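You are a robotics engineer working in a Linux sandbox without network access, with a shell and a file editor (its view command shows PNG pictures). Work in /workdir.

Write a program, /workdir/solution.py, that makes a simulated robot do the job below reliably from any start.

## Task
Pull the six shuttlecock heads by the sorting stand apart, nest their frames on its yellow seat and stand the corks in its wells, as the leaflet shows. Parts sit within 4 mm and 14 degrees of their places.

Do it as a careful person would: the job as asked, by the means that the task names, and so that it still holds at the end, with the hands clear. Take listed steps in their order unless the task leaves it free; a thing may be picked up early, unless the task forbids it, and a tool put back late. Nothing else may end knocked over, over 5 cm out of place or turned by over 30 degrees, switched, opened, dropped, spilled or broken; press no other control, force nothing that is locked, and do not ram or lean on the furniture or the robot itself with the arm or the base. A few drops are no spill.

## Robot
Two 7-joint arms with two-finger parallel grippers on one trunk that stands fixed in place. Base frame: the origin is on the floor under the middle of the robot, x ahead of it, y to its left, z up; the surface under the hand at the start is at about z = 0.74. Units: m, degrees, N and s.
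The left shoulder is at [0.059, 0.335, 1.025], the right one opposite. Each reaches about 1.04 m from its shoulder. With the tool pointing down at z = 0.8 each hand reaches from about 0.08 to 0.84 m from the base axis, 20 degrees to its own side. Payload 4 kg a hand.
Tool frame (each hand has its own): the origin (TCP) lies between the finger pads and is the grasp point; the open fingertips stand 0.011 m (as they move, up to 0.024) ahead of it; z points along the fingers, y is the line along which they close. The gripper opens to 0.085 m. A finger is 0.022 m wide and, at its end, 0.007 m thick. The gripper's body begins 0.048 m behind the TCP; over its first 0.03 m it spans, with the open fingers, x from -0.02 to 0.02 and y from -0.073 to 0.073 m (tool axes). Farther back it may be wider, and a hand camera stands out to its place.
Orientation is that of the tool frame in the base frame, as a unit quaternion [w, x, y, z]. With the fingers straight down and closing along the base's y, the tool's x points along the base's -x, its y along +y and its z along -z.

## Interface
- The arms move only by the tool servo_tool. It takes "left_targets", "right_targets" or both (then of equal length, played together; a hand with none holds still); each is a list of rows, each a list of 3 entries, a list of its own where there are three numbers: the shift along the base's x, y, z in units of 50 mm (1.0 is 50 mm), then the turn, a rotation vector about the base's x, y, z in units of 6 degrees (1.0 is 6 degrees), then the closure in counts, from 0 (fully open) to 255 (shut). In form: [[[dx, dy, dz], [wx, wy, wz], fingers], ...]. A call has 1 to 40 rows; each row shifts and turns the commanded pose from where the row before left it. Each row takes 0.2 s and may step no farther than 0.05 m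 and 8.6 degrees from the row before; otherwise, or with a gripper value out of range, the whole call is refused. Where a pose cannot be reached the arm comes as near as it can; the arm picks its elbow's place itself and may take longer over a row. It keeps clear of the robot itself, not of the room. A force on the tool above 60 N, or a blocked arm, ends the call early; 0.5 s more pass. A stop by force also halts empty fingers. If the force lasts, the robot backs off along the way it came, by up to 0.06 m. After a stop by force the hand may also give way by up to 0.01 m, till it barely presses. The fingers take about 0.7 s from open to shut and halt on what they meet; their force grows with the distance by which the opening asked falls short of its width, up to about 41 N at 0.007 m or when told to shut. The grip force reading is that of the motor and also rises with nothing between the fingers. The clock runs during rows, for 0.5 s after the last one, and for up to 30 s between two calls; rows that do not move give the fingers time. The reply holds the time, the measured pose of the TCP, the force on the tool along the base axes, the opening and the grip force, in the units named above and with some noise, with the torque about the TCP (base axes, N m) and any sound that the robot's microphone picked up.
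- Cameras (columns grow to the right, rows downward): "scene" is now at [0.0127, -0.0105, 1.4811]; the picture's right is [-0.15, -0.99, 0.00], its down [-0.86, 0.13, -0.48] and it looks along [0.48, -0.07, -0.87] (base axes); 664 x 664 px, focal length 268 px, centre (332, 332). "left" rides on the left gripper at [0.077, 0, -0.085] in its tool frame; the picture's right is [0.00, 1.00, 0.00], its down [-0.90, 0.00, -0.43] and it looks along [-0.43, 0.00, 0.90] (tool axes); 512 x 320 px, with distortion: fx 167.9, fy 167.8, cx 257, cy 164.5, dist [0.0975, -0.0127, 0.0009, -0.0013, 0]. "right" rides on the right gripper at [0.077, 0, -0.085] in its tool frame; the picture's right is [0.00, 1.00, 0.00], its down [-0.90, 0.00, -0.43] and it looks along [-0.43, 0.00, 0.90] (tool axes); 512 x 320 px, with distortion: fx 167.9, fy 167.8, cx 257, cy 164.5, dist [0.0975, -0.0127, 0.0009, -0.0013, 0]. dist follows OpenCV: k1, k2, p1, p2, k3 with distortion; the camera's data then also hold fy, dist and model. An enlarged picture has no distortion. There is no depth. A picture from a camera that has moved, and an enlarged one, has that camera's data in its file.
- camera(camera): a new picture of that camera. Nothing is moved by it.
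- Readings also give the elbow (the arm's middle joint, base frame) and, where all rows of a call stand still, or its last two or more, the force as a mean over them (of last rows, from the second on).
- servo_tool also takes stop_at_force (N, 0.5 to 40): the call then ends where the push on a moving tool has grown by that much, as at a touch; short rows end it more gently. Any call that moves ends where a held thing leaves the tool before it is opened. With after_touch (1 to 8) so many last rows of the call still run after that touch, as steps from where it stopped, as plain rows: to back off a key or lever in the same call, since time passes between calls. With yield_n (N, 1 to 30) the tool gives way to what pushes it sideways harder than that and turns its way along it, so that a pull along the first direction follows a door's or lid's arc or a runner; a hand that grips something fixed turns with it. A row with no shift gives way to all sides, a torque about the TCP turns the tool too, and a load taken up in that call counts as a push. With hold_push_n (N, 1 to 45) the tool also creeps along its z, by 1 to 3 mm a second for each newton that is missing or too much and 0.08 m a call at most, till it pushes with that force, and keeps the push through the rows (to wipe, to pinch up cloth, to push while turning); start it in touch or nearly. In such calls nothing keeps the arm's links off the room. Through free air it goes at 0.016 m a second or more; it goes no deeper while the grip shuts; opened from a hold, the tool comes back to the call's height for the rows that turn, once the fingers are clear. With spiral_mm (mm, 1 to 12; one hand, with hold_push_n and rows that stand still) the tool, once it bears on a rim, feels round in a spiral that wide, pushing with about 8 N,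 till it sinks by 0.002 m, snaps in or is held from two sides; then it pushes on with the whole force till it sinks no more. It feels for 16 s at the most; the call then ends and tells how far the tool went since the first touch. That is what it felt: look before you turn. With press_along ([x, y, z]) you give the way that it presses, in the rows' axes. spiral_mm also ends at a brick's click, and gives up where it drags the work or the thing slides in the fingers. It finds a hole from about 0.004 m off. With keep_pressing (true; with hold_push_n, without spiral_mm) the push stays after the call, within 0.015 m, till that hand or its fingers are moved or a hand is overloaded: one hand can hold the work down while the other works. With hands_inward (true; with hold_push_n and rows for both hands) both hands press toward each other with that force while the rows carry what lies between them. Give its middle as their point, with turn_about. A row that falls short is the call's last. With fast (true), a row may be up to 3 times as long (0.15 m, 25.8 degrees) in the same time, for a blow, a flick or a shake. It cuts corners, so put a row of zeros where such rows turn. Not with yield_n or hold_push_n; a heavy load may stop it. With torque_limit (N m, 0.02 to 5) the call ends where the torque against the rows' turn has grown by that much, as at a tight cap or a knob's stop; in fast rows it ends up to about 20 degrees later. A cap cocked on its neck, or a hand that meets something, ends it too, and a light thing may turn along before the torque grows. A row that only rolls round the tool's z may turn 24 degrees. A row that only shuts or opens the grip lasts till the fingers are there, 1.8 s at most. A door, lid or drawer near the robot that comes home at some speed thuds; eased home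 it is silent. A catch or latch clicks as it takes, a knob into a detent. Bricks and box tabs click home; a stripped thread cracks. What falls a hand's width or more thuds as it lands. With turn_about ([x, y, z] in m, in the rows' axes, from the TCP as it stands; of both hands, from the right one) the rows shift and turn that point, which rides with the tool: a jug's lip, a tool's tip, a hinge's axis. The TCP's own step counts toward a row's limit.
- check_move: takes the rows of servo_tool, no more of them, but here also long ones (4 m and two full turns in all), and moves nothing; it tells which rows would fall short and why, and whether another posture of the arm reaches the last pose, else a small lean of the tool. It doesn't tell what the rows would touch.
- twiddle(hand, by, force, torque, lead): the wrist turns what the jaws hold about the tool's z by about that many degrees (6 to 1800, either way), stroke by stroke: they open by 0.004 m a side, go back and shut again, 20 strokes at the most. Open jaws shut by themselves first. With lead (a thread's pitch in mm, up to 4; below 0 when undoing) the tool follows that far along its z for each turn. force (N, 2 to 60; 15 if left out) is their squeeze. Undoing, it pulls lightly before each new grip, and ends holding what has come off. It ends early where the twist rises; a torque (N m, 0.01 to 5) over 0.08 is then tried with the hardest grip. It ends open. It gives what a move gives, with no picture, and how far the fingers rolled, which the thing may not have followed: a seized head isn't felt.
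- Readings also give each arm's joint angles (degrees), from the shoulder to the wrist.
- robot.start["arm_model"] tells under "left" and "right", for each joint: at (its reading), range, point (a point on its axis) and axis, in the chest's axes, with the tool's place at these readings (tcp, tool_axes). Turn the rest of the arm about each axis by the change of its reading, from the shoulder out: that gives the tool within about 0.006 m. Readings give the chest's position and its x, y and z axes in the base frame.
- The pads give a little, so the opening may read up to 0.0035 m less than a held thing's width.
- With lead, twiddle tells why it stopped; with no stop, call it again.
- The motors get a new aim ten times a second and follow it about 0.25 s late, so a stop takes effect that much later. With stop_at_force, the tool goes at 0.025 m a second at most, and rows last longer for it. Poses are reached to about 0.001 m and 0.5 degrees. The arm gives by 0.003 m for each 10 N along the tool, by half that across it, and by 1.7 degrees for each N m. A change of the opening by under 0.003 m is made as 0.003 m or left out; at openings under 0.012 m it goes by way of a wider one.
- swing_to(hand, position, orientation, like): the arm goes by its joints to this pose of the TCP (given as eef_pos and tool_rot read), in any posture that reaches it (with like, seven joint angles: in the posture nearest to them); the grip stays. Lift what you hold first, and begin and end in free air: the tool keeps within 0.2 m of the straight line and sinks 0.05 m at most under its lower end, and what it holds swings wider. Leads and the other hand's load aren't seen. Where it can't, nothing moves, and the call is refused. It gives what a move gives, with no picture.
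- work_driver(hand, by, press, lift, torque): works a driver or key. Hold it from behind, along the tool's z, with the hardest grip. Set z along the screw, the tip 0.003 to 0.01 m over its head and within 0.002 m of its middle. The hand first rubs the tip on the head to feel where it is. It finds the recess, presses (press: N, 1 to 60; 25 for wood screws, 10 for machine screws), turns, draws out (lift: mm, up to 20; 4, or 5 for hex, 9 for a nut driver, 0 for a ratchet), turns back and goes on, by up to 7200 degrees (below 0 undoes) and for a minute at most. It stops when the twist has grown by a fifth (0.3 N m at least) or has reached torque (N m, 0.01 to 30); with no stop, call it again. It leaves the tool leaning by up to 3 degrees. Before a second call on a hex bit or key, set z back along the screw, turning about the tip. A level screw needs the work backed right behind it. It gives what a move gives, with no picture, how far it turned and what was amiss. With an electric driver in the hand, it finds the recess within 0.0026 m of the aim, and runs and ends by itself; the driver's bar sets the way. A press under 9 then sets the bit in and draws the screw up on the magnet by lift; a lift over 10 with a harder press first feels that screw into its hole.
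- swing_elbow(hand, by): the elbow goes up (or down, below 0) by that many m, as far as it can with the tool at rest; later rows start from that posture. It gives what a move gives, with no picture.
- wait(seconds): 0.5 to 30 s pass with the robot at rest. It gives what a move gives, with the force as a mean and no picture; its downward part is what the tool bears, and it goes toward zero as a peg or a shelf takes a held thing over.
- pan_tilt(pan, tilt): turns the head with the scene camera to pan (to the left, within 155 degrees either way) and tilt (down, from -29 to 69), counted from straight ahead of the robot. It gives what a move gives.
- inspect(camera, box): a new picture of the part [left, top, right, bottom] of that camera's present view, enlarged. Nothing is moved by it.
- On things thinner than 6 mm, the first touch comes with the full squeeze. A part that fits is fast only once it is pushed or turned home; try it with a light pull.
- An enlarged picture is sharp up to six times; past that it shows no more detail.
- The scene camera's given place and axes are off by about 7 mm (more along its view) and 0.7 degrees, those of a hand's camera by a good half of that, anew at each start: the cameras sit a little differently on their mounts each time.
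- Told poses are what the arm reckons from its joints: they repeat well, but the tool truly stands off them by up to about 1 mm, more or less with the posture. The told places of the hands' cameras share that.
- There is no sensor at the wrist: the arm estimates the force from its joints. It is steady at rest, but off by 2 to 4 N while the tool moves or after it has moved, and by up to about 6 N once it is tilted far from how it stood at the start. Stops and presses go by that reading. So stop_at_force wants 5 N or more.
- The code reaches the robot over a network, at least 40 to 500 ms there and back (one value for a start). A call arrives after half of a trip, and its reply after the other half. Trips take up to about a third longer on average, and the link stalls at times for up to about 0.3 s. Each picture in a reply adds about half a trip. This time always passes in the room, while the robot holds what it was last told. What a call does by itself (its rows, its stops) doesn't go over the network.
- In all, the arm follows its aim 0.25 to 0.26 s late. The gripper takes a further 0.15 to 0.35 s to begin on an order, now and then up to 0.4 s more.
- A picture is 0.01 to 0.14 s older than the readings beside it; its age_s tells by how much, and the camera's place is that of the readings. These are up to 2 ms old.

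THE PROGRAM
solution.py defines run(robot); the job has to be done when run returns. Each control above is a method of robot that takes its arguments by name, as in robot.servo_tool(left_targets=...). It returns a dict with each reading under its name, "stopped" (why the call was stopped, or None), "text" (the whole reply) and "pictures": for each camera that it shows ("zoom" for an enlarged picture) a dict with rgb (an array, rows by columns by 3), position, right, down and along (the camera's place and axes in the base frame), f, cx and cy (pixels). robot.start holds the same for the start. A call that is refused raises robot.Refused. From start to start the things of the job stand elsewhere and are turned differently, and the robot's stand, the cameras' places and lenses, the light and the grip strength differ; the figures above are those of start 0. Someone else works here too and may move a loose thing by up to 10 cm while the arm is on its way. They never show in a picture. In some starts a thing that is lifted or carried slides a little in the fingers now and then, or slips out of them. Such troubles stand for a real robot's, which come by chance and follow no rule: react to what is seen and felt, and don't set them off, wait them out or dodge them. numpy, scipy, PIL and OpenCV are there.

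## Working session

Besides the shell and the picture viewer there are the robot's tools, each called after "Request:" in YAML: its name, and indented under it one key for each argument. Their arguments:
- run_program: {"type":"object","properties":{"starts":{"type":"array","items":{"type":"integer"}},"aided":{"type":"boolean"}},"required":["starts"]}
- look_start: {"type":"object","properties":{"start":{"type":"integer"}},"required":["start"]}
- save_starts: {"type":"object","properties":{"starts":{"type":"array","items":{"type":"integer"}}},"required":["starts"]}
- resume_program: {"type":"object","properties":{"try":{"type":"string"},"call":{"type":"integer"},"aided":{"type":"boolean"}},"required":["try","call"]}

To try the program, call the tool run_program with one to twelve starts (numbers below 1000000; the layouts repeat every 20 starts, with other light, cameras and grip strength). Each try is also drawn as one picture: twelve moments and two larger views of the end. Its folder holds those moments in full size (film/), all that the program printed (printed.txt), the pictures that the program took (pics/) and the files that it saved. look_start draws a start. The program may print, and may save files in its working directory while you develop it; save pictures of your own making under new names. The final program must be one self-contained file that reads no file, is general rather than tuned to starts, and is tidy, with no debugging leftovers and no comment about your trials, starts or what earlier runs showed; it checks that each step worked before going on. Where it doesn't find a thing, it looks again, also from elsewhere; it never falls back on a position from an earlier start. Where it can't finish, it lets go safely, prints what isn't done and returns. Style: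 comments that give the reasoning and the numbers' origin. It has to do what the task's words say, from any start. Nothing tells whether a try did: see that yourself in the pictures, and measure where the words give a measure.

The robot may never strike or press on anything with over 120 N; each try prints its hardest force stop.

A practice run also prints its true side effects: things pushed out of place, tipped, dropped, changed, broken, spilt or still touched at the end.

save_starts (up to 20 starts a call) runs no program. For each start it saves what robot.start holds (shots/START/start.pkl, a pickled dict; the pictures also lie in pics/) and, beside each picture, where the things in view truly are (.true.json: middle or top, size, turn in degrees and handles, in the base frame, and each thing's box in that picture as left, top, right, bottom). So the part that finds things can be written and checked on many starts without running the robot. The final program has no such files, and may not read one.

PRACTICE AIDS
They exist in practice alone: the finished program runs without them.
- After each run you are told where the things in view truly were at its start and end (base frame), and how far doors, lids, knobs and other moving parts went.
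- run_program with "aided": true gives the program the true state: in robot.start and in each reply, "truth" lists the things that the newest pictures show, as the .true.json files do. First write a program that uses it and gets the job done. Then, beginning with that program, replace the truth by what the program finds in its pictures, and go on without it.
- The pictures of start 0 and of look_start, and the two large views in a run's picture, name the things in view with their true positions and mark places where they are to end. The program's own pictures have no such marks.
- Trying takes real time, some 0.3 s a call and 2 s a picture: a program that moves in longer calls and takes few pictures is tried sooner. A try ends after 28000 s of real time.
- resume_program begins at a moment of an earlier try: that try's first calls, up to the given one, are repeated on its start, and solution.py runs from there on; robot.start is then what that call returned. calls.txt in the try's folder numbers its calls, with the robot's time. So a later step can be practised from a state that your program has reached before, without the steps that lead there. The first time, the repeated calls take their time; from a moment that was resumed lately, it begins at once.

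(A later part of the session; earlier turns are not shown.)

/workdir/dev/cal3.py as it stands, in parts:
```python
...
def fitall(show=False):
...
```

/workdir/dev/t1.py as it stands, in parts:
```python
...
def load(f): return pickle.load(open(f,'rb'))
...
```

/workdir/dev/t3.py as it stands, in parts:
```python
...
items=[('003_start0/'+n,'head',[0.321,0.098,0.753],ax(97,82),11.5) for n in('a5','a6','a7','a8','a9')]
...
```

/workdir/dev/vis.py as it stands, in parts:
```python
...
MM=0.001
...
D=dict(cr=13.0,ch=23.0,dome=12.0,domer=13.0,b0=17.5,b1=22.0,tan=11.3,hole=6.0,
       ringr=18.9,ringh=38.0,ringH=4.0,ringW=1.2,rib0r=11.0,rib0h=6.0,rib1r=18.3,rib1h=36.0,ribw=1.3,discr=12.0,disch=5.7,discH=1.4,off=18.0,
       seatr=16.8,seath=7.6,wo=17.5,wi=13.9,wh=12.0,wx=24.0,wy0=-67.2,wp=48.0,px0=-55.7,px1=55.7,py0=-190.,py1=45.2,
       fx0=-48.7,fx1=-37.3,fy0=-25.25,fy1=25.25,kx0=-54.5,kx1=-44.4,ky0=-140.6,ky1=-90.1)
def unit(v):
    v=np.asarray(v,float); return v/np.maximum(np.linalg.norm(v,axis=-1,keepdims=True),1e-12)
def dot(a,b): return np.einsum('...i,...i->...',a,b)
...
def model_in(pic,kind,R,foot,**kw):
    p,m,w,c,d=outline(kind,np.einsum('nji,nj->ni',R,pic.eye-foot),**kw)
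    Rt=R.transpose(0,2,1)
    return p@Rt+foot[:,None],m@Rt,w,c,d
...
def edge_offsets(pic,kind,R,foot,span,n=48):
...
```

View /workdir/dev/m.png

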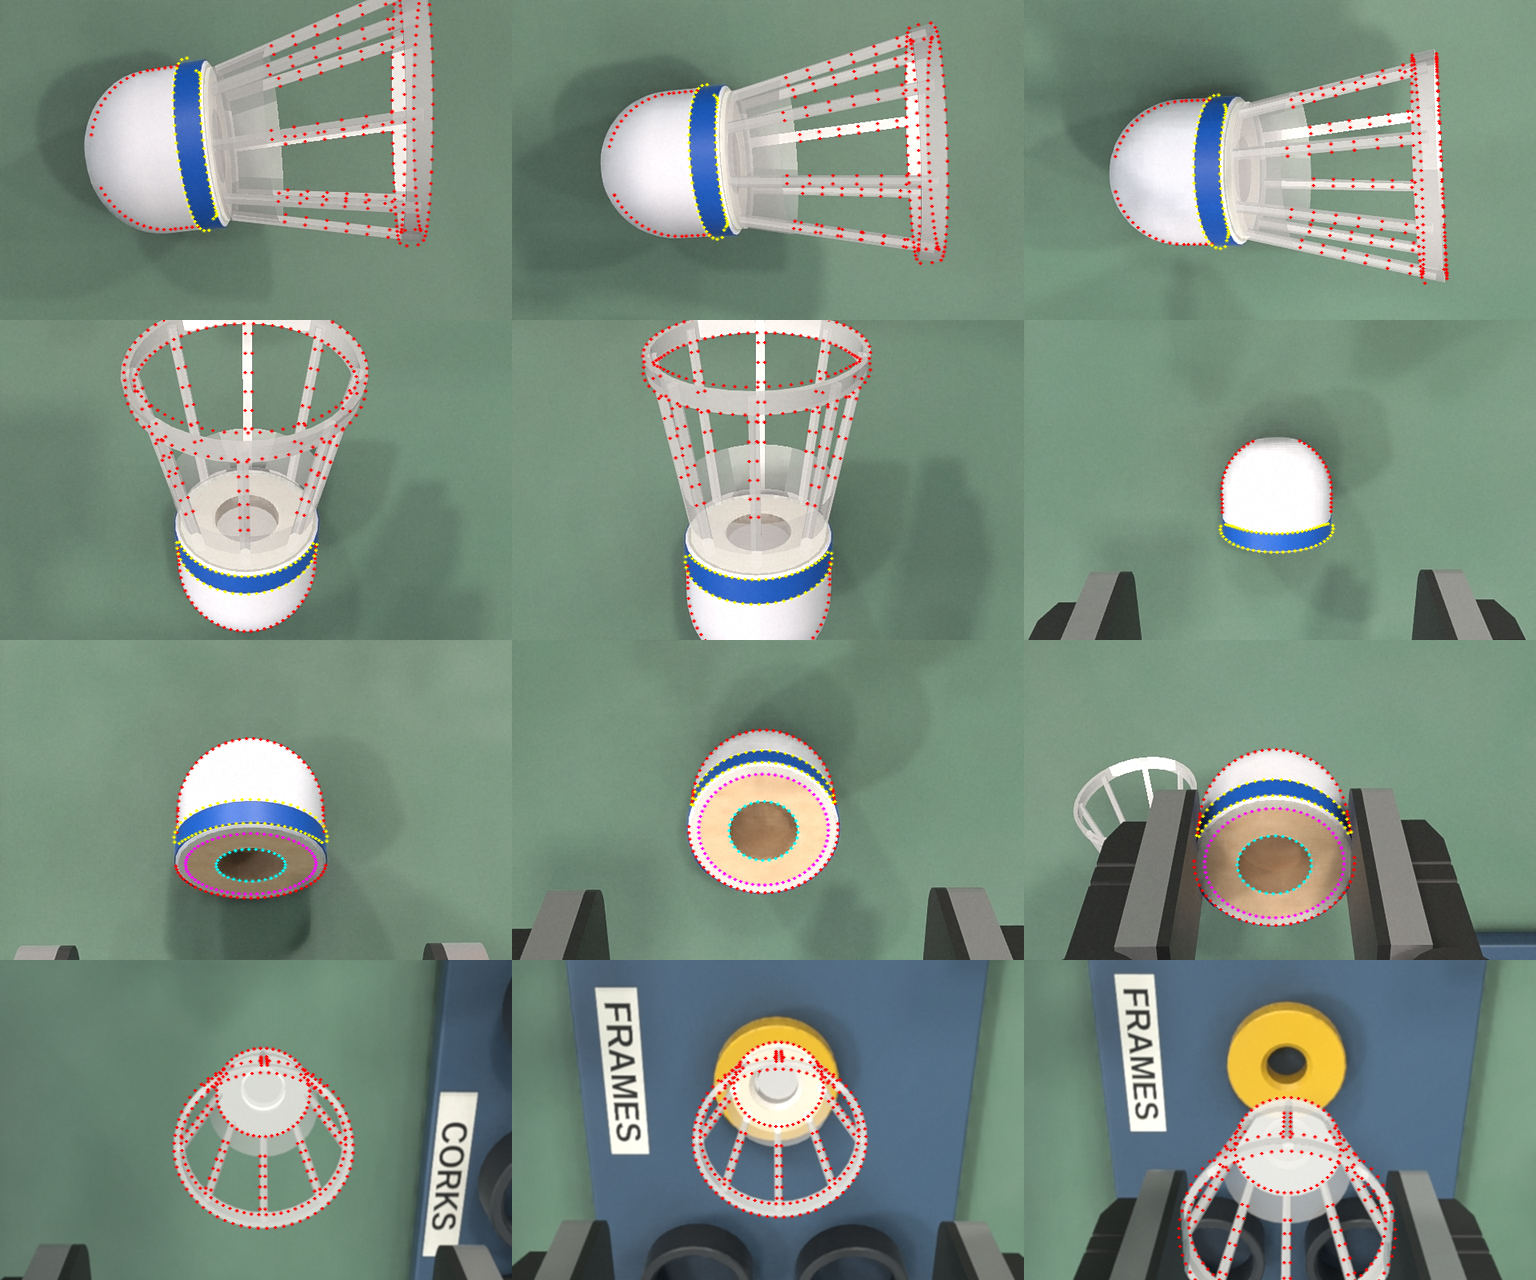

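```bash
cd /workdir/dev; cat > cal4.py <<'EOF'
from cal3 import *
keys=['cr','ch','dome','domer','b0','b1','tan','hole','ringr','ringh','ringH','rib0r','rib1r','discr','disch','off']
x0=np.array([D[k] for k in keys]); xd=x0.copy()
F=fitall()
poses=[(R,foot) for _,_,R,foot in F]
ztrue=[0.753]*5+[0.753,0.753,0.7515,None,0.760,0.771,None]
for it in range(6):
    obs=[]
    for (pic,kind,_,_),(R,foot) in zip(F,poses):
        p,m,w,c,d=[x[0] if x.ndim>1 else x for x in model_in(pic,kind,R[None],foot[None],n=48)]
        k=w>0.05
        pp,mm,off,ww,w0=edge_offsets(pic,kind,R,foot,(1.5 if it<3 else 1.0)*MM)
        obs.append((k,pp+mm*off[:,None],mm,ww))
    def one(i,e):
        pic,kind=F[i][:2]; R,foot=poses[i]; R=Rotation.from_rotvec(e[3:]*0.02).as_matrix()@R; foot=foot+e[:3]*MM
        k,t,m,w=obs[i]; p=model_in(pic,kind,R[None],foot[None],n=48)[0][0][k]
        # distance from the ray's plane
        n=unit(m-unit(t-pic.eye)*dot(m,unit(t-pic.eye))[:,None])
        r=dot(p-t,n)/MM
        r=np.sign(r)*np.sqrt(np.log1p((r/0.15)**2))*np.sqrt(w)*0.3
        z=(foot[2]+R[2,2]*items[i][4]*MM-ztrue[i])/MM/0.3 if ztrue[i] else 0
        return np.r_[r,z],R,foot
    def res(x):
        for k,v in zip(keys,x): D[k]=v
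        return np.concatenate([one(i,x[len(keys)+6*i:][:6])[0] for i in range(12)]+[(x[:len(keys)]-x0)/1.0,[(D['ringh']+D['ringH']/2-40)/0.1,(D['ch']-23)/0.1,(D['off']-18)/0.1]])
    x=np.r_[xd,np.zeros(72)]
    for k in range(3):
        r=res(x); J=np.stack([(res(x+e)-r)/1e-2 for e in np.eye(len(x))*1e-2],1)
        x=x-np.linalg.solve(J.T@J+0.3*np.eye(len(x)),J.T@r)
    r=res(x); xd=x[:len(keys)]; poses=[one(i,x[len(keys)+6*i:][:6])[1:] for i in range(12)]
    print(round(r@r,1),{k:float(round(v,2)) for k,v in zip(keys,xd)})
fitall(True)
EOF
time python cal4.py
```

```text
336.8 {'cr': 13.12, 'ch': 23.0, 'dome': 11.79, 'domer': 13.11, 'b0': 18.11, 'b1': 22.45, 'tan': 11.17, 'hole': 5.94, 'ringr': 19.09, 'ringh': 37.97, 'ringH': 4.06, 'rib0r': 11.29, 'rib1r': 18.1, 'discr': 12.31, 'disch': 6.53, 'off': 17.99}
344.0 {'cr': 13.12, 'ch': 23.01, 'dome': 11.8, 'domer': 13.13, 'b0': 18.14, 'b1': 22.48, 'tan': 11.16, 'hole': 5.94, 'ringr': 19.07, 'ringh': 37.96, 'ringH': 4.06, 'rib0r': 11.59, 'rib1r': 18.06, 'discr': 12.33, 'disch': 6.53, 'off': 17.98}
342.3 {'cr': 13.12, 'ch': 23.01, 'dome': 11.8, 'domer': 13.13, 'b0': 18.14, 'b1': 22.49, 'tan': 11.16, 'hole': 5.94, 'ringr': 19.06, 'ringh': 37.93, 'ringH': 4.12, 'rib0r': 11.72, 'rib1r': 18.07, 'discr': 12.33, 'disch': 6.57, 'off': 17.98}
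272.0 {'cr': 13.11, 'ch': 23.01, 'dome': 11.8, 'domer': 13.14, 'b0': 18.14, 'b1': 22.5, 'tan': 11.16, 'hole': 5.94, 'ringr': 19.07, 'ringh': 37.95, 'ringH': 4.09, 'rib0r': 11.73, 'rib1r': 18.1, 'discr': 12.33, 'disch': 6.65, 'off': 17.98}
269.9 {'cr': 13.11, 'ch': 23.01, 'dome': 11.8, 'domer': 13.14, 'b0': 18.14, 'b1': 22.5, 'tan': 11.16, 'hole': 5.94, 'ringr': 19.07, 'ringh': 37.95, 'ringH': 4.08, 'rib0r': 11.72, 'rib1r': 18.12, 'discr': 12.33, 'disch': 6.66, 'off': 17.98}
269.5 {'cr': 13.11, 'ch': 23.01, 'dome': 11.8, 'domer': 13.14, 'b0': 18.14, 'b1': 22.5, 'tan': 11.16, 'hole': 5.94, 'ringr': 19.07, 'ringh': 37.95, 'ringH': 4.08, 'rib0r': 11.72, 'rib1r': 18.13, 'discr': 12.33, 'disch': 6.66, 'off': 17.98}
003_start0/a5 left head [-0.6 -0.1 -0. ] ang 0.9 tilt 81.1 cost 0.30 rms 0.082 ev 291/465
003_start0/a6 left head [-0.2  0.4 -0.1] ang 1.0 tilt 81.1 cost 0.32 rms 0.096 ev 324/466
003_start0/a7 left head [-0.8  0.2  0.4] ang 0.7 tilt 82.3 cost 0.33 rms 0.087 ev 379/464
003_start0/a8 left head [-0.3  0.  -0. ] ang 0.3 tilt 81.7 cost 0.31 rms 0.079 ev 318/475
003_start0/a9 left head [-0.1  0.4 -0.2] ang 0.6 tilt 81.5 cost 0.31 rms 0.080 ev 311/480
005_start0/c3 left cork [-0.2  0.1  0.5] ang 0.6 tilt 79.6 cost 0.08 rms 0.042 ev 96/98
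008_start0/f0 left cork [-0.8  0.2 -0. ] ang 0.3 tilt 79.3 cost 0.09 rms 0.054 ev 210/225
008_start0/f3 left cork [ 0.1 -0.3 -0.5] ang 0.2 tilt 0.2 cost 0.09 rms 0.054 ev 244/249
008_start0/f4 left cork [-0.3 -0.6 -0.6] ang 0.3 tilt 0.3 cost 0.13 rms 0.062 ev 215/242
006_start0/d1 right frame [ 0.3 -0.5  0.5] ang 1.8 tilt 1.8 cost 0.43 rms 0.107 ev 299/404
005_start0/c8 right frame [0.7 0.3 0.6] ang 1.3 tilt 1.3 cost 0.42 rms 0.100 ev 297/404
005_start0/c4 right frame [ 0.8 -0.8 -1.3] ang 1.0 tilt 1.0 cost 0.45 rms 0.109 ev 225/416
real	0m12.515s
user	0m13.905s
sys	0m0.660s
```

```bash
cd /workdir/dev; cat e5.py | head -50; head -1 ../runs/010_start0/printed.txt | cut -c1-300; ls ../runs/010_start0/pics | head; cat ../runs/010_start0/pics/*zoom*.json | head -c 700; echo; python - <<'EOF'
import json,glob,numpy as np,pickle
for s in range(20):
    t=json.load(open(glob.glob(f'/workdir/shots/{s}/pics/*scene*.true.json')[0]))['things']
    out=[]
    for x in t:
        if x['name']=='used cork':
            c=np.array(x['centre']); d=[np.linalg.norm(c+[0,0,0.325]-[0.059,k*0.335,1.025]) for k in(1,-1)]
            out.append('(%.2f %5.2f %4d %s)'%(c[0],c[1],x['yaw'],''.join(h if 0.28<v<0.69 else '-' for h,v in zip('LR',d))))
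    st=pickle.load(open(f'/workdir/shots/{s}/start.pkl','rb'))
    print(s,' '.join(out),st['left_eef_pos'])
print([ (j['range']) for j in st['arm_model']['left']['joints']] if 'joints' in st['arm_model']['left'] else st['arm_model']['left'])
EOF
```

```text
import builtins
def run(robot):
    b=Bot(robot)
    global print
    P=builtins.print
    print=lambda *a,**k:None
    T=robot.start['truth']
    corks=[x for x in T if x['name']=='used cork']
    x0=min(c['centre'][0] for c in corks); y0=np.mean([c['centre'][1] for c in corks])
    C=np.array([max(0.37,x0+0.05),y0,0.85])
    b.mv('right',[C[0],C[1]-0.25,1.0],down(-90),step=0.05)
    cs=sorted([c for c in corks if c['centre'][1]>y0-0.15 and -120<c['yaw']<-40 and c['centre'][0]<0.52],key=lambda c:-c['centre'][1])
    first=True
    for c in cs[:2]:
        cork=np.array(c['centre']); yaw=c['yaw']
        if first: b.swing('left',cork+[-0.03,0,0.15],down(yaw),like=[-9,31,-43,100,22,60,-150])
        first=False
        b.mv('left',cork+[0,0,0.07],down(yaw),g=counts(0.05))
        b.mv('left',cork+[0,0,0.015],step=0.015)
        b.mv('left',g=255,hold=3)
        b.mv('left',cork+[0,0,0.10],step=0.02)
        RA=frame_zy([0,-np.sin(np.radians(40)),-np.cos(np.radians(40))],[1,0,0])
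        b.mv('left',C-0.015*RA[:,2],RA)
        ax=-RA[:,0]*np.cos(np.radians(8))-RA[:,2]*np.sin(np.radians(8))
        RB=frame_zy(-ax,[1,0,0])
        rim=C+ax*0.0465
        b.mv('right',rim+ax*0.08,RB,g=counts(0.06))
        b.mv('right',rim+ax*0.012,RB,step=0.015)
        r=b.mv('right',g=255,hold=3)
        P('grip',r['left_grip_force'],r['right_grip_force'],r['left_gripper_width'],r['right_gripper_width'])
        out=[]
        for i in range(1,16):
            r=b.mv('right',rim+ax*(0.012+0.003*i),hold=2)
            gap=np.dot(b.pose('right')[0]-b.pose('left')[0],ax)*1000
            out.append('%.0f/%.1f'%(np.dot(r['left_wrist_force'],ax),gap))
            if 'pop' in r['text'] or r['stopped']: out.append([l for l in r['text'].split('\n') if not l.startswith(('left','right','chest','head','time'))]); break
        P(*out)
        b.mv('right',rim+ax*0.09)
        if b.last['right_gripper_width']<0.03: return
        b.mv('left',cork+[0,0,0.10],down(-90))
        Q=np.array([C[0]-0.02,C[1]-0.18,0.74])
        ok=[q for q in (Q+[dx,dy,0] for dx in (0,-0.04,0.04) for dy in (0,0.05,-0.05,0.1)) if min(np.linalg.norm(np.array(x['centre'])[:2]-q[:2]) for x in T)>0.05]
        Q=ok[0]
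        b.mv('right',Q+[0,0,0.10],down(-90))
        b.mv('right',Q+[0,0,0.062])
        out=[]
        for i in range(1,13):
            r=b.mv('right',Q+[0,0,0.056-0.002*i],hold=2)
            out.append('%.0f/%.1f'%(r['right_wrist_force'][2],(b.pose('right')[0][2]-0.74)*1000))
        P('push',*out)
[-52.1, 0.0, -16.3, 109.6, -0.1, 70.2, 125.9] [-56.1, 0.3, -20.3, 109.4, -0.1, 70.2, 125.6] ["left joints allow a turn about the tool's z of", "right joints allow a turn about the tool's z of"] [50.0, -300.0]
000_left.json
000_left.png
000_right.json
000_right.png
000_scene.json
000_scene.png
003_scene.json
003_scene.png
004_zoom.json
004_zoom.png
{"position": [0.0148, 0.0001, 1.4824], "right": [0.0009, -1.0, 0.0], "down": [-0.8656, -0.0008, -0.5007], "along": [0.5007, 0.0005, -0.8656], "f": 1914.1, "cx": 221.3, "cy": 392.7, "age_s": 0.044}{"position": [0.4099, -0.0482, 0.9856], "right": [-0.002, 1.0, 0.0004], "down": [0.9037, 0.0016, 0.4283], "along": [0.4283, 0.0013, -0.9037], "f": 408.6, "cx": 257.6, "cy": 260.5, "age_s": 0.013}{"position": [0.4695, -0.1154, 1.0049], "right": [-1.0, 0.0023, 0.001], "down": [0.0025, 0.9033, 0.429], "along": [0.0001, 0.429, -0.9033], "f": 305.9, "cx": 255.7, "cy": 255.5, "age_s": 0.032}{"position": [0.5258, -0.0512, 0.9653], "right": [-0.0022, -1.0, 0.0001], "down": [-0.9017, 0.002, 0.4325], "along":
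0 (0.43  0.20  -63 LR) (0.32  0.10   97 LR) (0.34  0.01  -54 LR) (0.26 -0.08  -71 LR) (0.33 -0.24   72 LR) (0.52 -0.27  -77 -R) [0.5101, 0.1866, 0.9905]
1 (0.46  0.21  -36 LR) (0.39 -0.00   92 LR) (0.32  0.11 -102 LR) (0.34 -0.05  -86 LR) (0.28 -0.22   47 L-) (0.48 -0.18  -74 LR) [0.5204, 0.1569, 1.0293]
2 (0.54  0.14  -73 LR) (0.47  0.02   77 LR) (0.39 -0.08  -46 LR) (0.46 -0.16 -110 LR) (0.37 -0.27   87 LR) (0.44 -0.30  -34 -R) [0.5254, 0.1413, 1.0104]
3 (0.50  0.09  -14 LR) (0.42  0.19   56 LR) (0.26  0.03  -61 LR) (0.35 -0.02  -97 LR) (0.34 -0.18   62 LR) (0.48 -0.23  -33 -R) [0.5098, 0.1868, 0.9912]
4 (0.49  0.27  -49 L-) (0.42  0.28  103 L-) (0.31  0.18  -85 LR) (0.45  0.07  -97 LR) (0.41 -0.07   63 LR) (0.60 -0.03  -49 LR) [0.4682, 0.4168, 1.0324]
5 (0.57  0.27  -70 L-) (0.47  0.22   62 L-) (0.40  0.14 -101 LR) (0.43 -0.07  -66 LR) (0.43 -0.28   80 -R) (0.61 -0.18  -68 -R) [0.5, 0.2126, 1.0004]
6 (0.47  0.11  -82 LR) (0.36  0.11   38 LR) (0.32  0.03 -105 LR) (0.31 -0.13 -138 LR) (0.33 -0.25   40 LR) (0.58 -0.23  -25 -R) [0.4468, 0.1088, 1.0764]
7 (0.56  0.18  -25 L-) (0.28  0.08   83 LR) (0.27 -0.03  -41 LR) (0.37 -0.05  -92 LR) (0.28 -0.19   51 L-) (0.52 -0.23  -48 -R) [0.4268, 0.1707, 1.0672]
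8 (0.42  0.30  -30 L-) (0.43  0.18   44 LR) (0.38  0.03 -101 LR) (0.31  0.00 -109 LR) (0.35 -0.20   69 LR) (0.44 -0.18  -35 LR) [0.5216, 0.2895, 1.025]
9 (0.48  0.32  -60 L-) (0.38  0.16   78 LR) (0.28  0.14  -73 LR) (0.25  0.06  -81 LR) (0.36 -0.11   66 LR) (0.47 -0.11  -33 LR) [0.5611, 0.4152, 1.0004]
10 (0.63  0.24  -53 L-) (0.54  0.25   44 L-) (0.52  0.03  -55 LR) (0.40  0.04  -70 LR) (0.41 -0.09   52 LR) (0.49 -0.15  -48 LR) [0.5295, 0.3041, 1.0002]
11 (0.55  0.34  -47 L-) (0.41  0.25   48 LR) (0.36  0.18  -85 LR) (0.48  0.15 -130 LR) (0.46 -0.10   98 LR) (0.56 -0.13  -19 LR) [0.5547, 0.4393, 1.0069]
12 (0.56  0.13  -71 LR) (0.30  0.06   34 LR) (0.33 -0.04  -57 LR) (0.34 -0.15 -114 LR) (0.41 -0.22   57 LR) (0.44 -0.30  -22 -R) [0.5295, 0.1219, 0.9851]
13 (0.58  0.31  -65 L-) (0.42  0.24   48 LR) (0.52  0.17  -68 LR) (0.51  0.05 -124 LR) (0.47 -0.08   22 LR) (0.64 -0.07  -14 -R) [0.5693, 0.4186, 1.0052]
14 (0.57  0.09  -45 LR) (0.45  0.10   74 LR) (0.47  0.01  -43 LR) (0.51 -0.11 -109 LR) (0.49 -0.25   85 -R) (0.60 -0.29  -56 -R) [0.5105, 0.185, 1.0066]
15 (0.58  0.27  -80 L-) (0.40  0.25   57 LR) (0.45  0.21  -89 LR) (0.47  0.10 -143 LR) (0.52 -0.12   89 LR) (0.59 -0.10  -65 -R) [0.4693, 0.4158, 1.0184]
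16 (0.62  0.21  -30 L-) (0.46  0.21   46 LR) (0.39  0.09  -71 LR) (0.46 -0.03 -100 LR) (0.42 -0.17   28 LR) (0.62 -0.20  -23 -R) [0.4549, 0.2969, 1.0601]
17 (0.49  0.16  -40 LR) (0.37  0.06   99 LR) (0.45 -0.01  -95 LR) (0.47 -0.11 -100 LR) (0.44 -0.32   54 -R) (0.59 -0.26  -47 -R) [0.4501, 0.0913, 1.037]
18 (0.56  0.25  -52 L-) (0.34  0.18   91 LR) (0.41  0.10  -53 LR) (0.45 -0.01 -118 LR) (0.35 -0.24   47 LR) (0.58 -0.15  -70 -R) [0.4935, 0.2283, 1.0529]
19 (0.43  0.12  -50 LR) (0.28  0.10   79 LR) (0.30 -0.02  -84 LR) (0.37 -0.13  -77 LR) (0.27 -0.13   24 LR) (0.54 -0.21  -67 -R) [0.4893, 0.2357, 1.0051]
{'at': [-20.31, 27.91, -50.09, 88.42, 21.9, 74.03, 147.35], 'range': [[-175.0, 175.0], [-126.0, 126.0], [-175.0, 175.0], [2.0, 145.0], [-175.0, 175.0], [-117.0, 117.0], [-175.0, 175.0]], 'point': [[0.06, 0.33, -0.1284], [0.0581, 0.335, 0.0], [0.1483, 0.3752, 0.1859], [0.238, 0.404, 0.3741], [0.4041, 0.2907, 0.3189], [0.4898, 0.2357, 0.2897], [0.4896, 0.2356, 0.1222]], 'axis': [[0.0, 0.0, -1.0], [-0.347, 0.9379, 0.0], [0.439, 0.1625, 0.8837], [0.4131, 0.8369, -0.3591], [0.8097, -0.518, -0.2758], [0.5387, 0.8425, -0.0006], [-0.001, -0.0001, -1.0]], 'slides': [False, False, False, False, False, False, False], 'tcp': [0.4894, 0.2356, -0.0198], 'tool_axes': [[-1.0, -0.0009, 0.001], [-0.0009, 1.0, -0.0001], [-0.001, -0.0001, -1.0]]}
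```

```bash
mkdir -p /workdir/dev/src; cd /workdir/dev/src; cat > a_geometry.py <<'EOF'
"""Pulls six shuttlecock heads apart and sorts their parts on the stand, in the leaflet's order.

1. Each head: one hand lifts it by the cork, the other pulls the frame off. Both parts are
   stood upright on free table.
2. The frames are nested, stem down, on the yellow seat.
3. The corks are stood, dome down, in the wells: back row first, then front row.

The next step is always chosen from a fresh look at the table, so a part that was moved or has
slipped is simply found again. Things are located by fitting their outlines to the pictures.
Units are metres and degrees, except where a comment says mm.
"""
import itertools

import cv2
import numpy as np
from scipy.optimize import least_squares
from scipy.spatial.transform import Rotation

MM = 0.001
X, Y, UP = np.eye(3)
TABLE = 0.74                          # height of the work surface, from the task
COUNT = 6
SIDE = {"left": 1, "right": -1}       # sign of y on each hand's own side
OTHER = {"left": "right", "right": "left"}


class Setback(Exception):
    """A step did not work out; the hands are to be freed and the table looked at again."""


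# --------------------------------------------------------------------------------- geometry

def unit(v):
    v = np.asarray(v, float)
    return v / np.maximum(np.linalg.norm(v, axis=-1, keepdims=True), 1e-12)


def dot(a, b):
    return np.einsum("...i,...i->...", a, b)


def wrap(angle):
    return (angle + 180) % 360 - 180


def angle_between(a, b):
    return np.degrees(np.arccos(np.clip(dot(unit(a), unit(b)), -1, 1)))


def bearing(v):
    return np.degrees(np.arctan2(v[1], v[0]))


def turned(vector):
    """Rotation matrix of a rotation vector in degrees (or one for each of many)."""
    return Rotation.from_rotvec(np.radians(vector)).as_matrix()


def shortest_turn(a, b):
    """Rotation vector, in degrees, that takes direction a to direction b."""
    return unit(np.cross(a, b)) * angle_between(a, b)


def pointing_down(yaw, lean=0.0):
    """Tool axes with the fingers down; a positive lean raises the camera's side."""
    return turned(yaw * UP) @ np.diag([-1.0, 1, -1]) @ turned(lean * Y)


def lattice(radius, step, first=X, second=Y):
    """Offsets on a square lattice within a disc."""
    ticks = step * np.arange(-(radius // step), radius // step + 1)
    return np.array([a * first + b * second for a in ticks for b in ticks
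                     if np.hypot(a, b) <= radius])


class Pose:
    """Axes R (as columns) and origin p."""

    def __init__(self, R, p):
        self.R, self.p = np.asarray(R, float), np.asarray(p, float)

    @property
    def axis(self):
        return self.R[:, 2]

    def __matmul__(self, other):
        return other.at(self.R @ other.R, self.R @ other.p + self.p)

    def at(self, R, p):
        return Pose(R, p)

    def inverse(self):
        return Pose(self.R.T, -self.R.T @ self.p)

    def shifted(self, by):
        return self.at(self.R, self.p + by)

    def raised_to(self, z):
        return self.shifted(max(z - self.p[2], 0) * UP)

    def points(self, local):
        return np.asarray(local) @ self.R.T + self.p


# ------------------------------------------------------------------------------------ shapes
# Sizes in mm, measured on close-ups from the hand cameras. A part's origin is its foot (the tip
# of the dome or of the stem), and its z runs from there along its axis.

CORK_RADIUS, CORK_HEIGHT, DOME_CENTRE = 13.1, 23.0, 11.8
BAND_MIDDLE, BAND_WIDTH, TOP_RADIUS, HOLE_RADIUS = 20.3, 4.4, 11.2, 6.0
RING_RADIUS, RING_MIDDLE, RING_HEIGHT, RING_WALL = 19.05, 38.0, 4.0, 1.2
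RIB_FROM, RIB_TO, RIB_WIDTH = (11.7, 6.0), (18.1, 36.0), 1.3       # ends as (radius, height)
DISC_RADIUS, DISC_MIDDLE, DISC_HEIGHT = 12.3, 6.6, 1.4
FRAME_FOOT_IN_HEAD = 18.0

# The stand's origin is the middle of the seat on the plate's top; its labels face -x.
PLATE_HEIGHT, PLATE = 8.0, (-55.7, 55.7, -190.0, 45.2)             # x from, to; y from, to
LABELS = ((-48.7, -37.3, -25.2, 25.2), (-54.5, -44.4, -140.6, -90.1))
SEAT_RADIUS, SEAT_HEIGHT = 16.8, 7.6
WELL_OUTSIDE, WELL_INSIDE, WELL_HEIGHT = 17.5, 13.9, 12.0
WELLS = [(x, y) for x in (24.0, -24.0) for y in (-67.2, -115.2, -163.2)]      # back row first
FIRST_FRAME_FOOT, NEST_PITCH = 3.0, 10.5

# Profiles as (radius, height), for resting heights and for keeping clear of the parts.
CORK_PROFILE = [(CORK_RADIUS * np.sin(a), max(DOME_CENTRE - CORK_RADIUS * np.cos(a), 0))
                for a in np.radians(range(0, 91, 15))]
CORK_PROFILE += [(13.1, 15), (13.1, 19), (13.1, 23), (9, 23), (4, 23)]
FRAME_PROFILE = [(5.5, 0)] + [(12.3 + 0.23 * (h - 5), h) for h in range(5, 37, 4)]
FRAME_PROFILE += [(19.5, 36), (19.5, 40)]
PROFILE = {"cork": CORK_PROFILE, "frame": FRAME_PROFILE,
           "head": CORK_PROFILE + [(r, h + FRAME_FOOT_IN_HEAD) for r, h in FRAME_PROFILE]}
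SKIN = {kind: MM * np.array([(r * np.cos(a), r * np.sin(a), h) for r, h in profile
                             for a in np.radians(range(0, 360, 12))])
        for kind, profile in PROFILE.items()}

# Tilts from upright in which the parts can rest on a level surface.
RESTS = {"head": (82, 180), "cork": (0, 38, 79, 180), "frame": (0, 76, 180)}


class Thing(Pose):
    """A head, cork, frame or the stand, with the share of its outline that was seen."""

    def __init__(self, kind, R, p, match=0.0):
        super().__init__(R, p)
        self.kind, self.match = kind, match

    def at(self, R, p):
        return Thing(self.kind, R, p, self.match)

    @property
    def tilt(self):
        return angle_between(self.axis, UP)

    @property
    def rest(self):
        return min(RESTS[self.kind], key=lambda tilt: abs(tilt - self.tilt))

    @property
    def middle(self):
        return self.p + self.axis * SKIN[self.kind][-1, 2] / 2

    @property
    def skin(self):
        return self.points(SKIN[self.kind])

    def drop_to(self, spot):
        """The shift that puts the middle above this spot and the lowest point at its height."""
        return spot - np.append(self.middle[:2], self.skin[:, 2].min())


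def resting(kind, tilt, heading, spot):
    part = Thing(kind, turned(heading * UP) @ turned(tilt * Y), np.zeros(3))
    return part.shifted(part.drop_to(spot))


EOF
cat > b_vision.py <<'EOF'
# ---------------------------------------------------------------------------------- outlines

WHITE, BLUE, TAN, YELLOW, DARK = range(5)


def circle(radius, height, n, centre=(0, 0)):
    """Points, the stretch of line that each stands for, and outward directions."""
    a = 2 * np.pi * (np.arange(n) + 0.5) / n
    out = np.stack([np.cos(a), np.sin(a), 0 * a], 1)
    return out * radius + [*centre, height], np.cross(UP, out) * 2 * np.pi * radius / n, out


def lines(a, b, n):
    """Points on the lines from a to b, and the stretch of line that each stands for."""
    t = ((np.arange(n) + 0.5) / n)[:, None]
    along = (b - a)[..., None, :]
    return a[..., None, :] + t * along, along / n + 0 * t


def corners(box):
    x0, x1, y0, y1 = box
    return np.array([[x0, y0, 0], [x1, y0, 0], [x1, y1, 0], [x0, y1, 0]])


class Outline:
    """The edges that a thing shows to an eye, for many poses of it at once.

    Each edge point has a `normal` across the line of sight, which leads out of a patch of its
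    `colour`; the `length` in mm of visible edge that it stands for; and the `depth` to which
    that colour reaches inward. The shapes are drawn in their own axes in mm, n points a circle.
    """

    def __init__(self, kind, R, p, eye, n):
        self.eye, self.n, self.pieces = np.einsum("nji,nj->ni", R, eye - p)[:, None] / MM, n, []
        if kind == "stand":
            self.draw_stand()
        if kind in ("cork", "head"):
            self.draw_cork(bare=kind == "cork")
        if kind in ("frame", "head"):
            self.draw_frame(bare=kind == "frame")
        points, normal, length, colour, depth = (np.concatenate(x, 1) for x in zip(*self.pieces))
        seen, to_base = length.max(0) > 0.05, R.transpose(0, 2, 1)
        self.points = MM * points[:, seen] @ to_base + p[:, None]
        self.normal = normal[:, seen] @ to_base
        self.length, self.colour, self.depth = length[:, seen], colour[0, seen], MM * depth[:, seen]

    def add(self, points, normal, length, colour, depth=9.0):
        zero = np.zeros(length.shape, int)
        self.pieces.append((points + 0 * normal, normal, length, colour + zero, depth + zero))

    def facing(self, points, direction):
        return dot(unit(self.eye - points), direction)

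    def across(self, points, stretch):
        normal = np.cross(stretch, unit(points - self.eye))
        return unit(normal), np.linalg.norm(normal, axis=-1)

    def edge(self, points, stretch, out, colour, weight, depth=9.0):
        normal, length = self.across(points, stretch)
        self.add(points, normal * np.sign(dot(normal, out))[..., None], length * weight,
                 colour, depth)

    def strip(self, points, stretch, section, colour, weight):
        """Both edges of a thin bar whose cross-section is spanned by the given vectors."""
        normal, length = self.across(points, stretch)
        half = sum(np.abs(dot(normal, side)) for side in section) / 2
        for way in (normal, -normal):
            self.add(points + half[..., None] * way, way, length * weight, colour, half)

    def draw_cork(self, bare):
        n, centre = self.n, DOME_CENTRE * UP
        view = unit(self.eye - centre)
        sideways = unit(np.cross(UP, view) + 1e-9 * X)
        # Lines of sight graze the dome, and the wall above it, a little on the eye's side.
        a = np.pi * (np.arange(n // 2)[:, None] + 0.5) / (n // 2)
        k = CORK_RADIUS / np.linalg.norm(self.eye - centre, axis=-1, keepdims=True)
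        normal = (np.cos(a) * sideways - np.sin(a) * np.cross(view, sideways)) * np.sqrt(1 - k * k)
        normal = normal + k * view
        points = centre + CORK_RADIUS * normal
        on_dome = (points[..., 2] > 0.3) & (normal[..., 2] < 0)
        self.add(points, normal, on_dome * np.pi * CORK_RADIUS / (n // 2), WHITE)
        k = np.minimum(CORK_RADIUS / np.linalg.norm(self.eye[..., :2], axis=-1, keepdims=True), 1)
        for way in (sideways, -sideways):
            out = way * np.sqrt(1 - k * k) + k * np.cross(sideways, UP)
            wall = CORK_RADIUS * out[:, 0]
            self.edge(*lines(wall + centre, wall + (BAND_MIDDLE - BAND_WIDTH / 2) * UP, n // 12),
                      out, WHITE, k[..., 0] < 1)
        points, stretch, out = circle(CORK_RADIUS, BAND_MIDDLE, n)
        self.strip(points, stretch, [BAND_WIDTH * UP], BLUE, self.facing(points, out) > 0.05)
        if bare:
            points, stretch, out = circle(CORK_RADIUS, CORK_HEIGHT, n)
            top = self.facing(points, UP) > 0.15
            self.edge(points, stretch, out, WHITE, top & (self.facing(points, out) < 0), depth=1.0)
            self.edge(*circle(TOP_RADIUS, CORK_HEIGHT, n), TAN, top)
            self.edge(*circle(HOLE_RADIUS, CORK_HEIGHT, n // 2), DARK, top[:, ::2])

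    def draw_frame(self, bare):
        foot = (0 if bare else FRAME_FOOT_IN_HEAD) * UP

        def in_sight(points):
            """Not in front of or behind the head's own cork, where white meets white."""
            miss = np.linalg.norm(np.cross(13 * UP - points, unit(points - self.eye)), axis=-1)
            return bare | (miss > CORK_RADIUS + 2)

        points, stretch, out = circle(RING_RADIUS, RING_MIDDLE + foot[2], self.n)
        self.strip(points, stretch, [RING_HEIGHT * UP, RING_WALL * out], WHITE, in_sight(points))
        if self.n > 24:
            # The eight ribs are for the fine fit only; their lower third lies in a milky skirt.
            out = circle(1, 0, 8)[2]
            ribs = lines(*(out * r + h * UP + foot for r, h in (RIB_FROM, RIB_TO)), 9)
            points, stretch = (x[:, 3:].reshape(-1, 3) for x in ribs)
            self.strip(points, stretch, [RIB_WIDTH * self.across(points, stretch)[0]], WHITE,
                       0.6 * in_sight(points))
        if bare:
            points, stretch, out = circle(DISC_RADIUS, DISC_MIDDLE, self.n * 3 // 4)
            normal, length = self.across(points, stretch)
            normal = normal * np.sign(dot(normal, out))[..., None]
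            self.add(points + normal * np.abs(normal[..., 2:]) * DISC_HEIGHT / 2, normal, length,
                     WHITE)

    def draw_stand(self):
        """Far edges stand against what lies behind them; faint ones get less weight."""
        n = self.n
        for height, way in ((SEAT_HEIGHT, -1), (0, 1)):
            points, stretch, out = circle(SEAT_RADIUS, height, n)
            self.edge(points, stretch, out, YELLOW, way * self.facing(points, out) > 0)
        for well in WELLS:
            points, stretch, out = circle(WELL_OUTSIDE, WELL_HEIGHT, n // 2, well)
            self.edge(points, stretch, -out, BLUE, 0.5 * (self.facing(points, out) < -0.02))
            points, stretch, out = circle(WELL_INSIDE, WELL_HEIGHT, n // 2, well)
            self.edge(points, stretch, out, DARK, 0.5 * (self.facing(points, out) < -0.15))
        for box in (PLATE, *LABELS):
            sides = lines(corners(box), np.roll(corners(box), -1, 0), n // 3)
            points, stretch = (x.reshape(-1, 3) for x in sides)
            out = unit(np.cross(stretch, UP))
            if box is PLATE:
                self.edge(points, stretch, out, BLUE, 0.4 * (self.facing(points, out) < 0))
            else:
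                self.edge(points, stretch, out, WHITE, 1, depth=0.8)    # margin round the print


# ---------------------------------------------------------------------------------- pictures

def camera_pose(shot):
    axes = np.stack([shot["right"], shot["down"], shot["along"]], 1)
    return Pose(Rotation.from_matrix(axes).as_matrix(), shot["position"])


class Picture:
    """A picture without distortion, and the fitting of things to it."""

    def __init__(self, shot, correction):
        self.rgb, self.f = shot["rgb"], shot["f"]
        self.camera = camera_pose(shot) @ correction
        self.centre = np.array([shot["cx"], shot["cy"]]) - 0.5      # pixel middles are whole
        self.blurred = {}

    def project(self, points):
        q = (points - self.camera.p) @ self.camera.R
        return self.f * q[..., :2] / np.maximum(q[..., 2:], MM) + self.centre

    def at_height(self, pixel, z):
        ray = self.camera.R @ np.append((pixel - self.centre) / self.f, 1)
        return self.camera.p + ray * (z - self.camera.p[2]) / ray[2]

    def shows(self, points):
        pixels = self.project(points)
        return np.all((pixels >= 0) & (pixels <= np.array(self.rgb.shape[1::-1]) - 1), axis=-1)

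    def pixel_size(self, point):
        return (point - self.camera.p) @ self.camera.axis / self.f

    def layers(self, blur):
        """How much of each colour there is, paired with the brightness to measure that by."""
        level = round(2 * np.log2(max(blur, 0.7)))
        if level not in self.blurred:
            r, g, b = cv2.split(cv2.GaussianBlur(np.float32(self.rgb), (0, 0), 2 ** (level / 2)))
            light = (r + g + b) / 3
            amounts = {WHITE: np.minimum(r, b) - 1.5 * np.maximum(g - (r + b) / 2, 0),
                       BLUE: 1.5 * (b - np.maximum(r, (r + g) / 2)),
                       TAN: 2.5 * np.maximum(r - b, -10), YELLOW: (r + g) / 2 - b, DARK: -light}
            self.blurred[level] = {c: cv2.merge([x, light + 10]) for c, x in amounts.items()}
        return self.blurred[level]

    def step(self, inner, outer, colour, blur):
        """Fall of each point's colour from the inner to the outer place, per unit of light."""
        values = np.empty((2, inner[..., 0].size // len(colour), len(colour), 2), np.float32)
        for side, points in zip(values, (inner, outer)):
            pixels = np.float32(self.project(points)).reshape(side.shape)
            for c in np.unique(colour):
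                side[:, colour == c] = cv2.remap(
                    self.layers(blur)[c], np.ascontiguousarray(pixels[:, colour == c]), None,
                    cv2.INTER_LINEAR, borderMode=cv2.BORDER_REPLICATE)
        fall = (values[0, ..., 0] - values[1, ..., 0]) / values[..., 1].sum(0)
        return fall.reshape(inner.shape[:-1])

    def evidence(self, things, shifts, gap, n):
        """Millimetres of edge found for each shift of each thing, and the millimetres sought."""
        R, p = np.array([t.R for t in things]), np.array([t.p for t in things])
        edges = Outline(things[0].kind, R, p, self.camera.p, n)
        pixel = self.pixel_size(p.mean(0))
        gap = max(gap, 1.2 * pixel)
        inner = edges.points - edges.normal * np.minimum(edges.depth, gap)[..., None]
        outer = edges.points + edges.normal * gap
        shifts = shifts[:, None, None]
        fall = self.step(inner + shifts, outer + shifts, edges.colour, 0.6 * gap / pixel)
        # A fall of 0.12 is well above grain and shadows; a stronger one proves no more.
        return (np.tanh(fall / 0.12) * edges.length).sum(-1), edges.length.sum(-1)

    def best_of(self, things, shifts, gap, n=16):
        """The shifted thing with the highest score, and that score.

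        Each mm of outline costs 0.35, so a head beats its own cork only if the frame is there.
        """
        found, sought = self.evidence(things, shifts, gap, n)
        score = found - 0.35 * sought
        i, j = np.unravel_index(np.argmax(score), score.shape)
        best = things[j].shifted(shifts[i])
        best.match = found[i, j] / sought[j]
        return best, score[i, j]

    def rate(self, thing):
        return self.best_of([thing], np.zeros((1, 3)), 0.8 * MM, 48)

    def edge_offsets(self, thing, span):
        """For each edge point, how far along its normal the picture has the edge, and a weight."""
        edges = Outline(thing.kind, thing.R[None], thing.p[None], self.camera.p, 48)
        points, normal, depth = edges.points[0], edges.normal[0], edges.depth[0]
        pixel = self.pixel_size(thing.p)
        gap, s = max(span / 5, 1.2 * pixel), np.linspace(-span, span, 21)[:, None]
        fall = self.step(points + normal * (s - gap)[..., None],
                         points + normal * (s + gap)[..., None], edges.colour, 0.5 * gap / pixel)
        i = np.argmax((fall * np.exp(-0.5 * (s / span) ** 2))[1:-1], 0) + 1
        a, b, c = (fall[i + k, np.arange(len(i))] for k in (-1, 0, 1))
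        peak = np.clip(0.5 * (a - c) / np.minimum(a - 2 * b + c, -1e-6), -1, 1)
        # A bar that is thinner than the gap looks about as wide as the gap.
        widening = 0.9 * np.maximum(gap - depth, 0) * (depth < 0.79 * MM)
        weight = edges.length[0] * np.tanh(np.maximum(b - 0.03, 0) / 0.12)
        return points, normal, s[i, 0] + peak * span / 10 - widening, weight

    def refine(self, thing, misfit=None):
        """Draws the outline onto the nearest edges; returns the thing and its score.

        misfit(thing) tells, in standard deviations, how a pose breaks what is known besides.
        """
        def nudged(t, by):
            return t.at(Rotation.from_rotvec(by[3:]).as_matrix() @ t.R, t.p + by[:3])

        for turn, span in enumerate(MM * np.array([3, 2.5, 2, 1.5, 1.2, 0.8, 0.6])):
            if turn in (0, 2) and thing.kind in ("frame", "head"):
                spins = [thing.at(thing.R @ turned(a * UP), thing.p) for a in range(0, 45, 3)]
                thing = self.best_of(spins, np.zeros((1, 3)), 1.5 * MM, 32)[0]
            span = max(span, 2 * self.pixel_size(thing.p))
            points, normal, offset, weight = self.edge_offsets(thing, span)
            slope = np.hstack([normal, np.cross(points - thing.p, normal)])
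            stiffness, pull = np.diag([0.01 ** -2] * 3 + [0.3 ** -2] * 3), np.zeros(6)  # damping
            if misfit:
                now = misfit(thing)
                change = np.array([misfit(nudged(thing, e)) - now for e in 1e-5 * np.eye(6)]) / 1e-5
                stiffness, pull = stiffness + change @ change.T, -change @ now
            move = np.zeros(6)
            for scale in span * np.array([2, 1, 1, 1]) / 3:     # edges farther off fade out
                w = weight / (1 + ((offset - slope @ move) / scale) ** 2) ** 2 / (2 * scale) ** 2
                move = np.linalg.solve(stiffness + (slope.T * w) @ slope,
                                       pull + (slope.T * w) @ offset)
            thing = nudged(thing, move)
        return self.rate(thing)

    def find_part(self, spots):
        """The part that best fits at rest on one of these spots, and its score."""
        centre, guesses = spots.mean(0), []
        for kind, tilts in RESTS.items():
            for tilt in tilts:
                headings = range(0, 360, 15) if tilt % 180 else [0]
                things = [resting(kind, tilt, heading, centre) for heading in headings]
                guesses.append((*self.best_of(things, spots - centre, 2 * MM), tilt))
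        guesses.sort(key=lambda guess: -guess[1])
        fits = [self.refine(thing, at_rest(tilt, thing.skin[:, 2].min()))
                for thing, _, tilt in guesses[:4]]
        return max(fits, key=lambda fit: fit[1])

    def find_stand(self):
        """Tries the stand in every heading on each yellow patch."""
        r, g, b = cv2.split(cv2.GaussianBlur(np.float32(self.rgb), (0, 0), 1))
        yellow = (g - b > 0.35 * r) & (r > g) & (g > 0.6 * r) & (r > 60)
        _, _, boxes, centres = cv2.connectedComponentsWithStats(np.uint8(yellow))
        guesses = []
        for box, centre in zip(boxes[1:], centres[1:]):
            seat = self.at_height(centre, TABLE + (PLATE_HEIGHT + SEAT_HEIGHT) * MM)
            area = box[cv2.CC_STAT_AREA] * (self.pixel_size(seat) / MM) ** 2
            if 0.3 < area / (np.pi * SEAT_RADIUS ** 2) < 2.5:
                things = [Thing("stand", turned(a * UP), seat - SEAT_HEIGHT * MM * UP)
                          for a in range(0, 360, 2)]
                guesses.append(self.best_of(things, lattice(4.1 * MM, 2 * MM), 2.5 * MM, 24))
        if not guesses:
            return None
        # The cameras are mounted to within a degree, so the plate must look that level.
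        stand, _ = self.refine(max(guesses, key=lambda guess: guess[1])[0],
                               lambda thing: thing.axis[:2] / np.radians(1))
        return stand if stand.match > 0.4 else None


def at_rest(tilt, height):
    """Misfit of a part that should rest in this tilt on a surface at this height."""
    def misfit(part):
        if tilt % 180:
            lean = [(part.tilt - tilt) / 1.5]
        else:
            lean = part.axis[:2] / np.radians(1.5)
        return np.append(lean, (part.skin[:, 2].min() - height) / (0.4 * MM))
    return misfit


EOF
cd ..; cat > tv1.py <<'EOF'
import sys,glob,json,pickle,time
exec(open('src/a_geometry.py').read()+open('src/b_vision.py').read())
np.set_printoptions(precision=3,suppress=True)
I=Pose(np.eye(3),np.zeros(3))
def overlay(pic,things,sc=1,im=None):
    if im is None: im=cv2.resize(pic.rgb,None,fx=sc,fy=sc,interpolation=cv2.INTER_CUBIC)
    for t in things:
        e=Outline(t.kind,t.R[None],t.p[None],pic.camera.p,48)
        for uv,cc in zip(pic.project(e.points[0]),e.colour):
            cv2.circle(im,tuple(int(x) for x in ((uv+0.5)*sc-0.5)*16),10,[(255,0,0),(255,255,0),(255,0,255),(255,0,0),(0,255,255)][cc],-1,cv2.LINE_AA,4)
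    return im
def load(f): return pickle.load(open(f,'rb'))
if __name__=='__main__':
    for s in range(20):
        pic=Picture(load(f'../shots/{s}/start.pkl')['pictures']['scene'],I); t=time.time(); st=pic.find_stand()
        print(s,None if st is None else (st.p,round(bearing(st.R[:,0]),1),round(st.match,2)),'%.1f'%(time.time()-t))
    for f in ['sc','sz']+[f'st_{h}{i}' for h in('left','right') for i in(1,3,4)]:
        pic=Picture(load(f'../runs/010_start0/{f}.pkl'),I); st=pic.find_stand(); print(f,None if st is None else (st.p,round(bearing(st.R[:,0]),1),round(st.match,2)))
EOF
python tv1.py
```

```text
0 (array([0.465, 0.022, 0.743]), np.float64(-0.7), np.float64(0.86)) 0.4
1 (array([0.461, 0.021, 0.736]), np.float64(-0.4), np.float64(0.86)) 0.2
2 (array([ 0.577, -0.035,  0.744]), np.float64(-0.7), np.float64(0.85)) 0.3
3 (array([0.472, 0.016, 0.742]), np.float64(0.3), np.float64(0.83)) 0.3
4 (array([0.528, 0.164, 0.747]), np.float64(-0.0), np.float64(0.74)) 0.2
5 (array([0.526, 0.063, 0.763]), np.float64(-0.4), np.float64(0.85)) 0.3
6 (array([ 0.464, -0.025,  0.762]), np.float64(-0.7), np.float64(0.89)) 0.4
7 (array([0.487, 0.018, 0.748]), np.float64(-1.4), np.float64(0.79)) 0.4
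8 (array([0.458, 0.116, 0.745]), np.float64(-0.6), np.float64(0.87)) 0.3
9 (array([0.476, 0.115, 0.759]), np.float64(0.0), np.float64(0.88)) 0.3
10 (array([0.613, 0.079, 0.752]), np.float64(0.4), np.float64(0.78)) 0.3
11 (array([0.574, 0.161, 0.751]), np.float64(-0.6), np.float64(0.83)) 0.3
12 (array([ 0.521, -0.029,  0.74 ]), np.float64(-0.5), np.float64(0.86)) 0.4
13 (array([0.626, 0.163, 0.739]), np.float64(-0.1), np.float64(0.66)) 0.2
14 (array([ 0.608, -0.028,  0.744]), np.float64(-0.0), np.float64(0.86)) 0.4
15 (array([0.609, 0.163, 0.75 ]), np.float64(0.1), np.float64(0.81)) 0.4
16 (array([0.557, 0.065, 0.754]), np.float64(-0.8), np.float64(0.83)) 0.3
17 (array([ 0.571, -0.022,  0.738]), np.float64(0.5), np.float64(0.84)) 0.4
18 (array([0.532, 0.065, 0.734]), np.float64(0.0), np.float64(0.8)) 0.4
19 (array([0.474, 0.01 , 0.753]), np.float64(-0.6), np.float64(0.83)) 0.3
sc (array([0.465, 0.021, 0.742]), np.float64(-0.6), np.float64(0.86))
sz (array([0.463, 0.021, 0.744]), np.float64(-0.5), np.float64(0.95))
st_left1 (array([0.469, 0.021, 0.752]), np.float64(0.3), np.float64(0.86))
st_left3 (array([0.469, 0.023, 0.753]), np.float64(0.3), np.float64(0.82))
st_left4 (array([0.471, 0.022, 0.752]), np.float64(0.2), np.float64(0.74))
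st_right1 (array([0.472, 0.023, 0.75 ]), np.float64(0.0), np.float64(0.8))
st_right3 (array([0.468, 0.021, 0.75 ]), np.float64(0.0), np.float64(0.83))
st_right4 (array([0.472, 0.02 , 0.748]), np.float64(0.3), np.float64(0.71))
```

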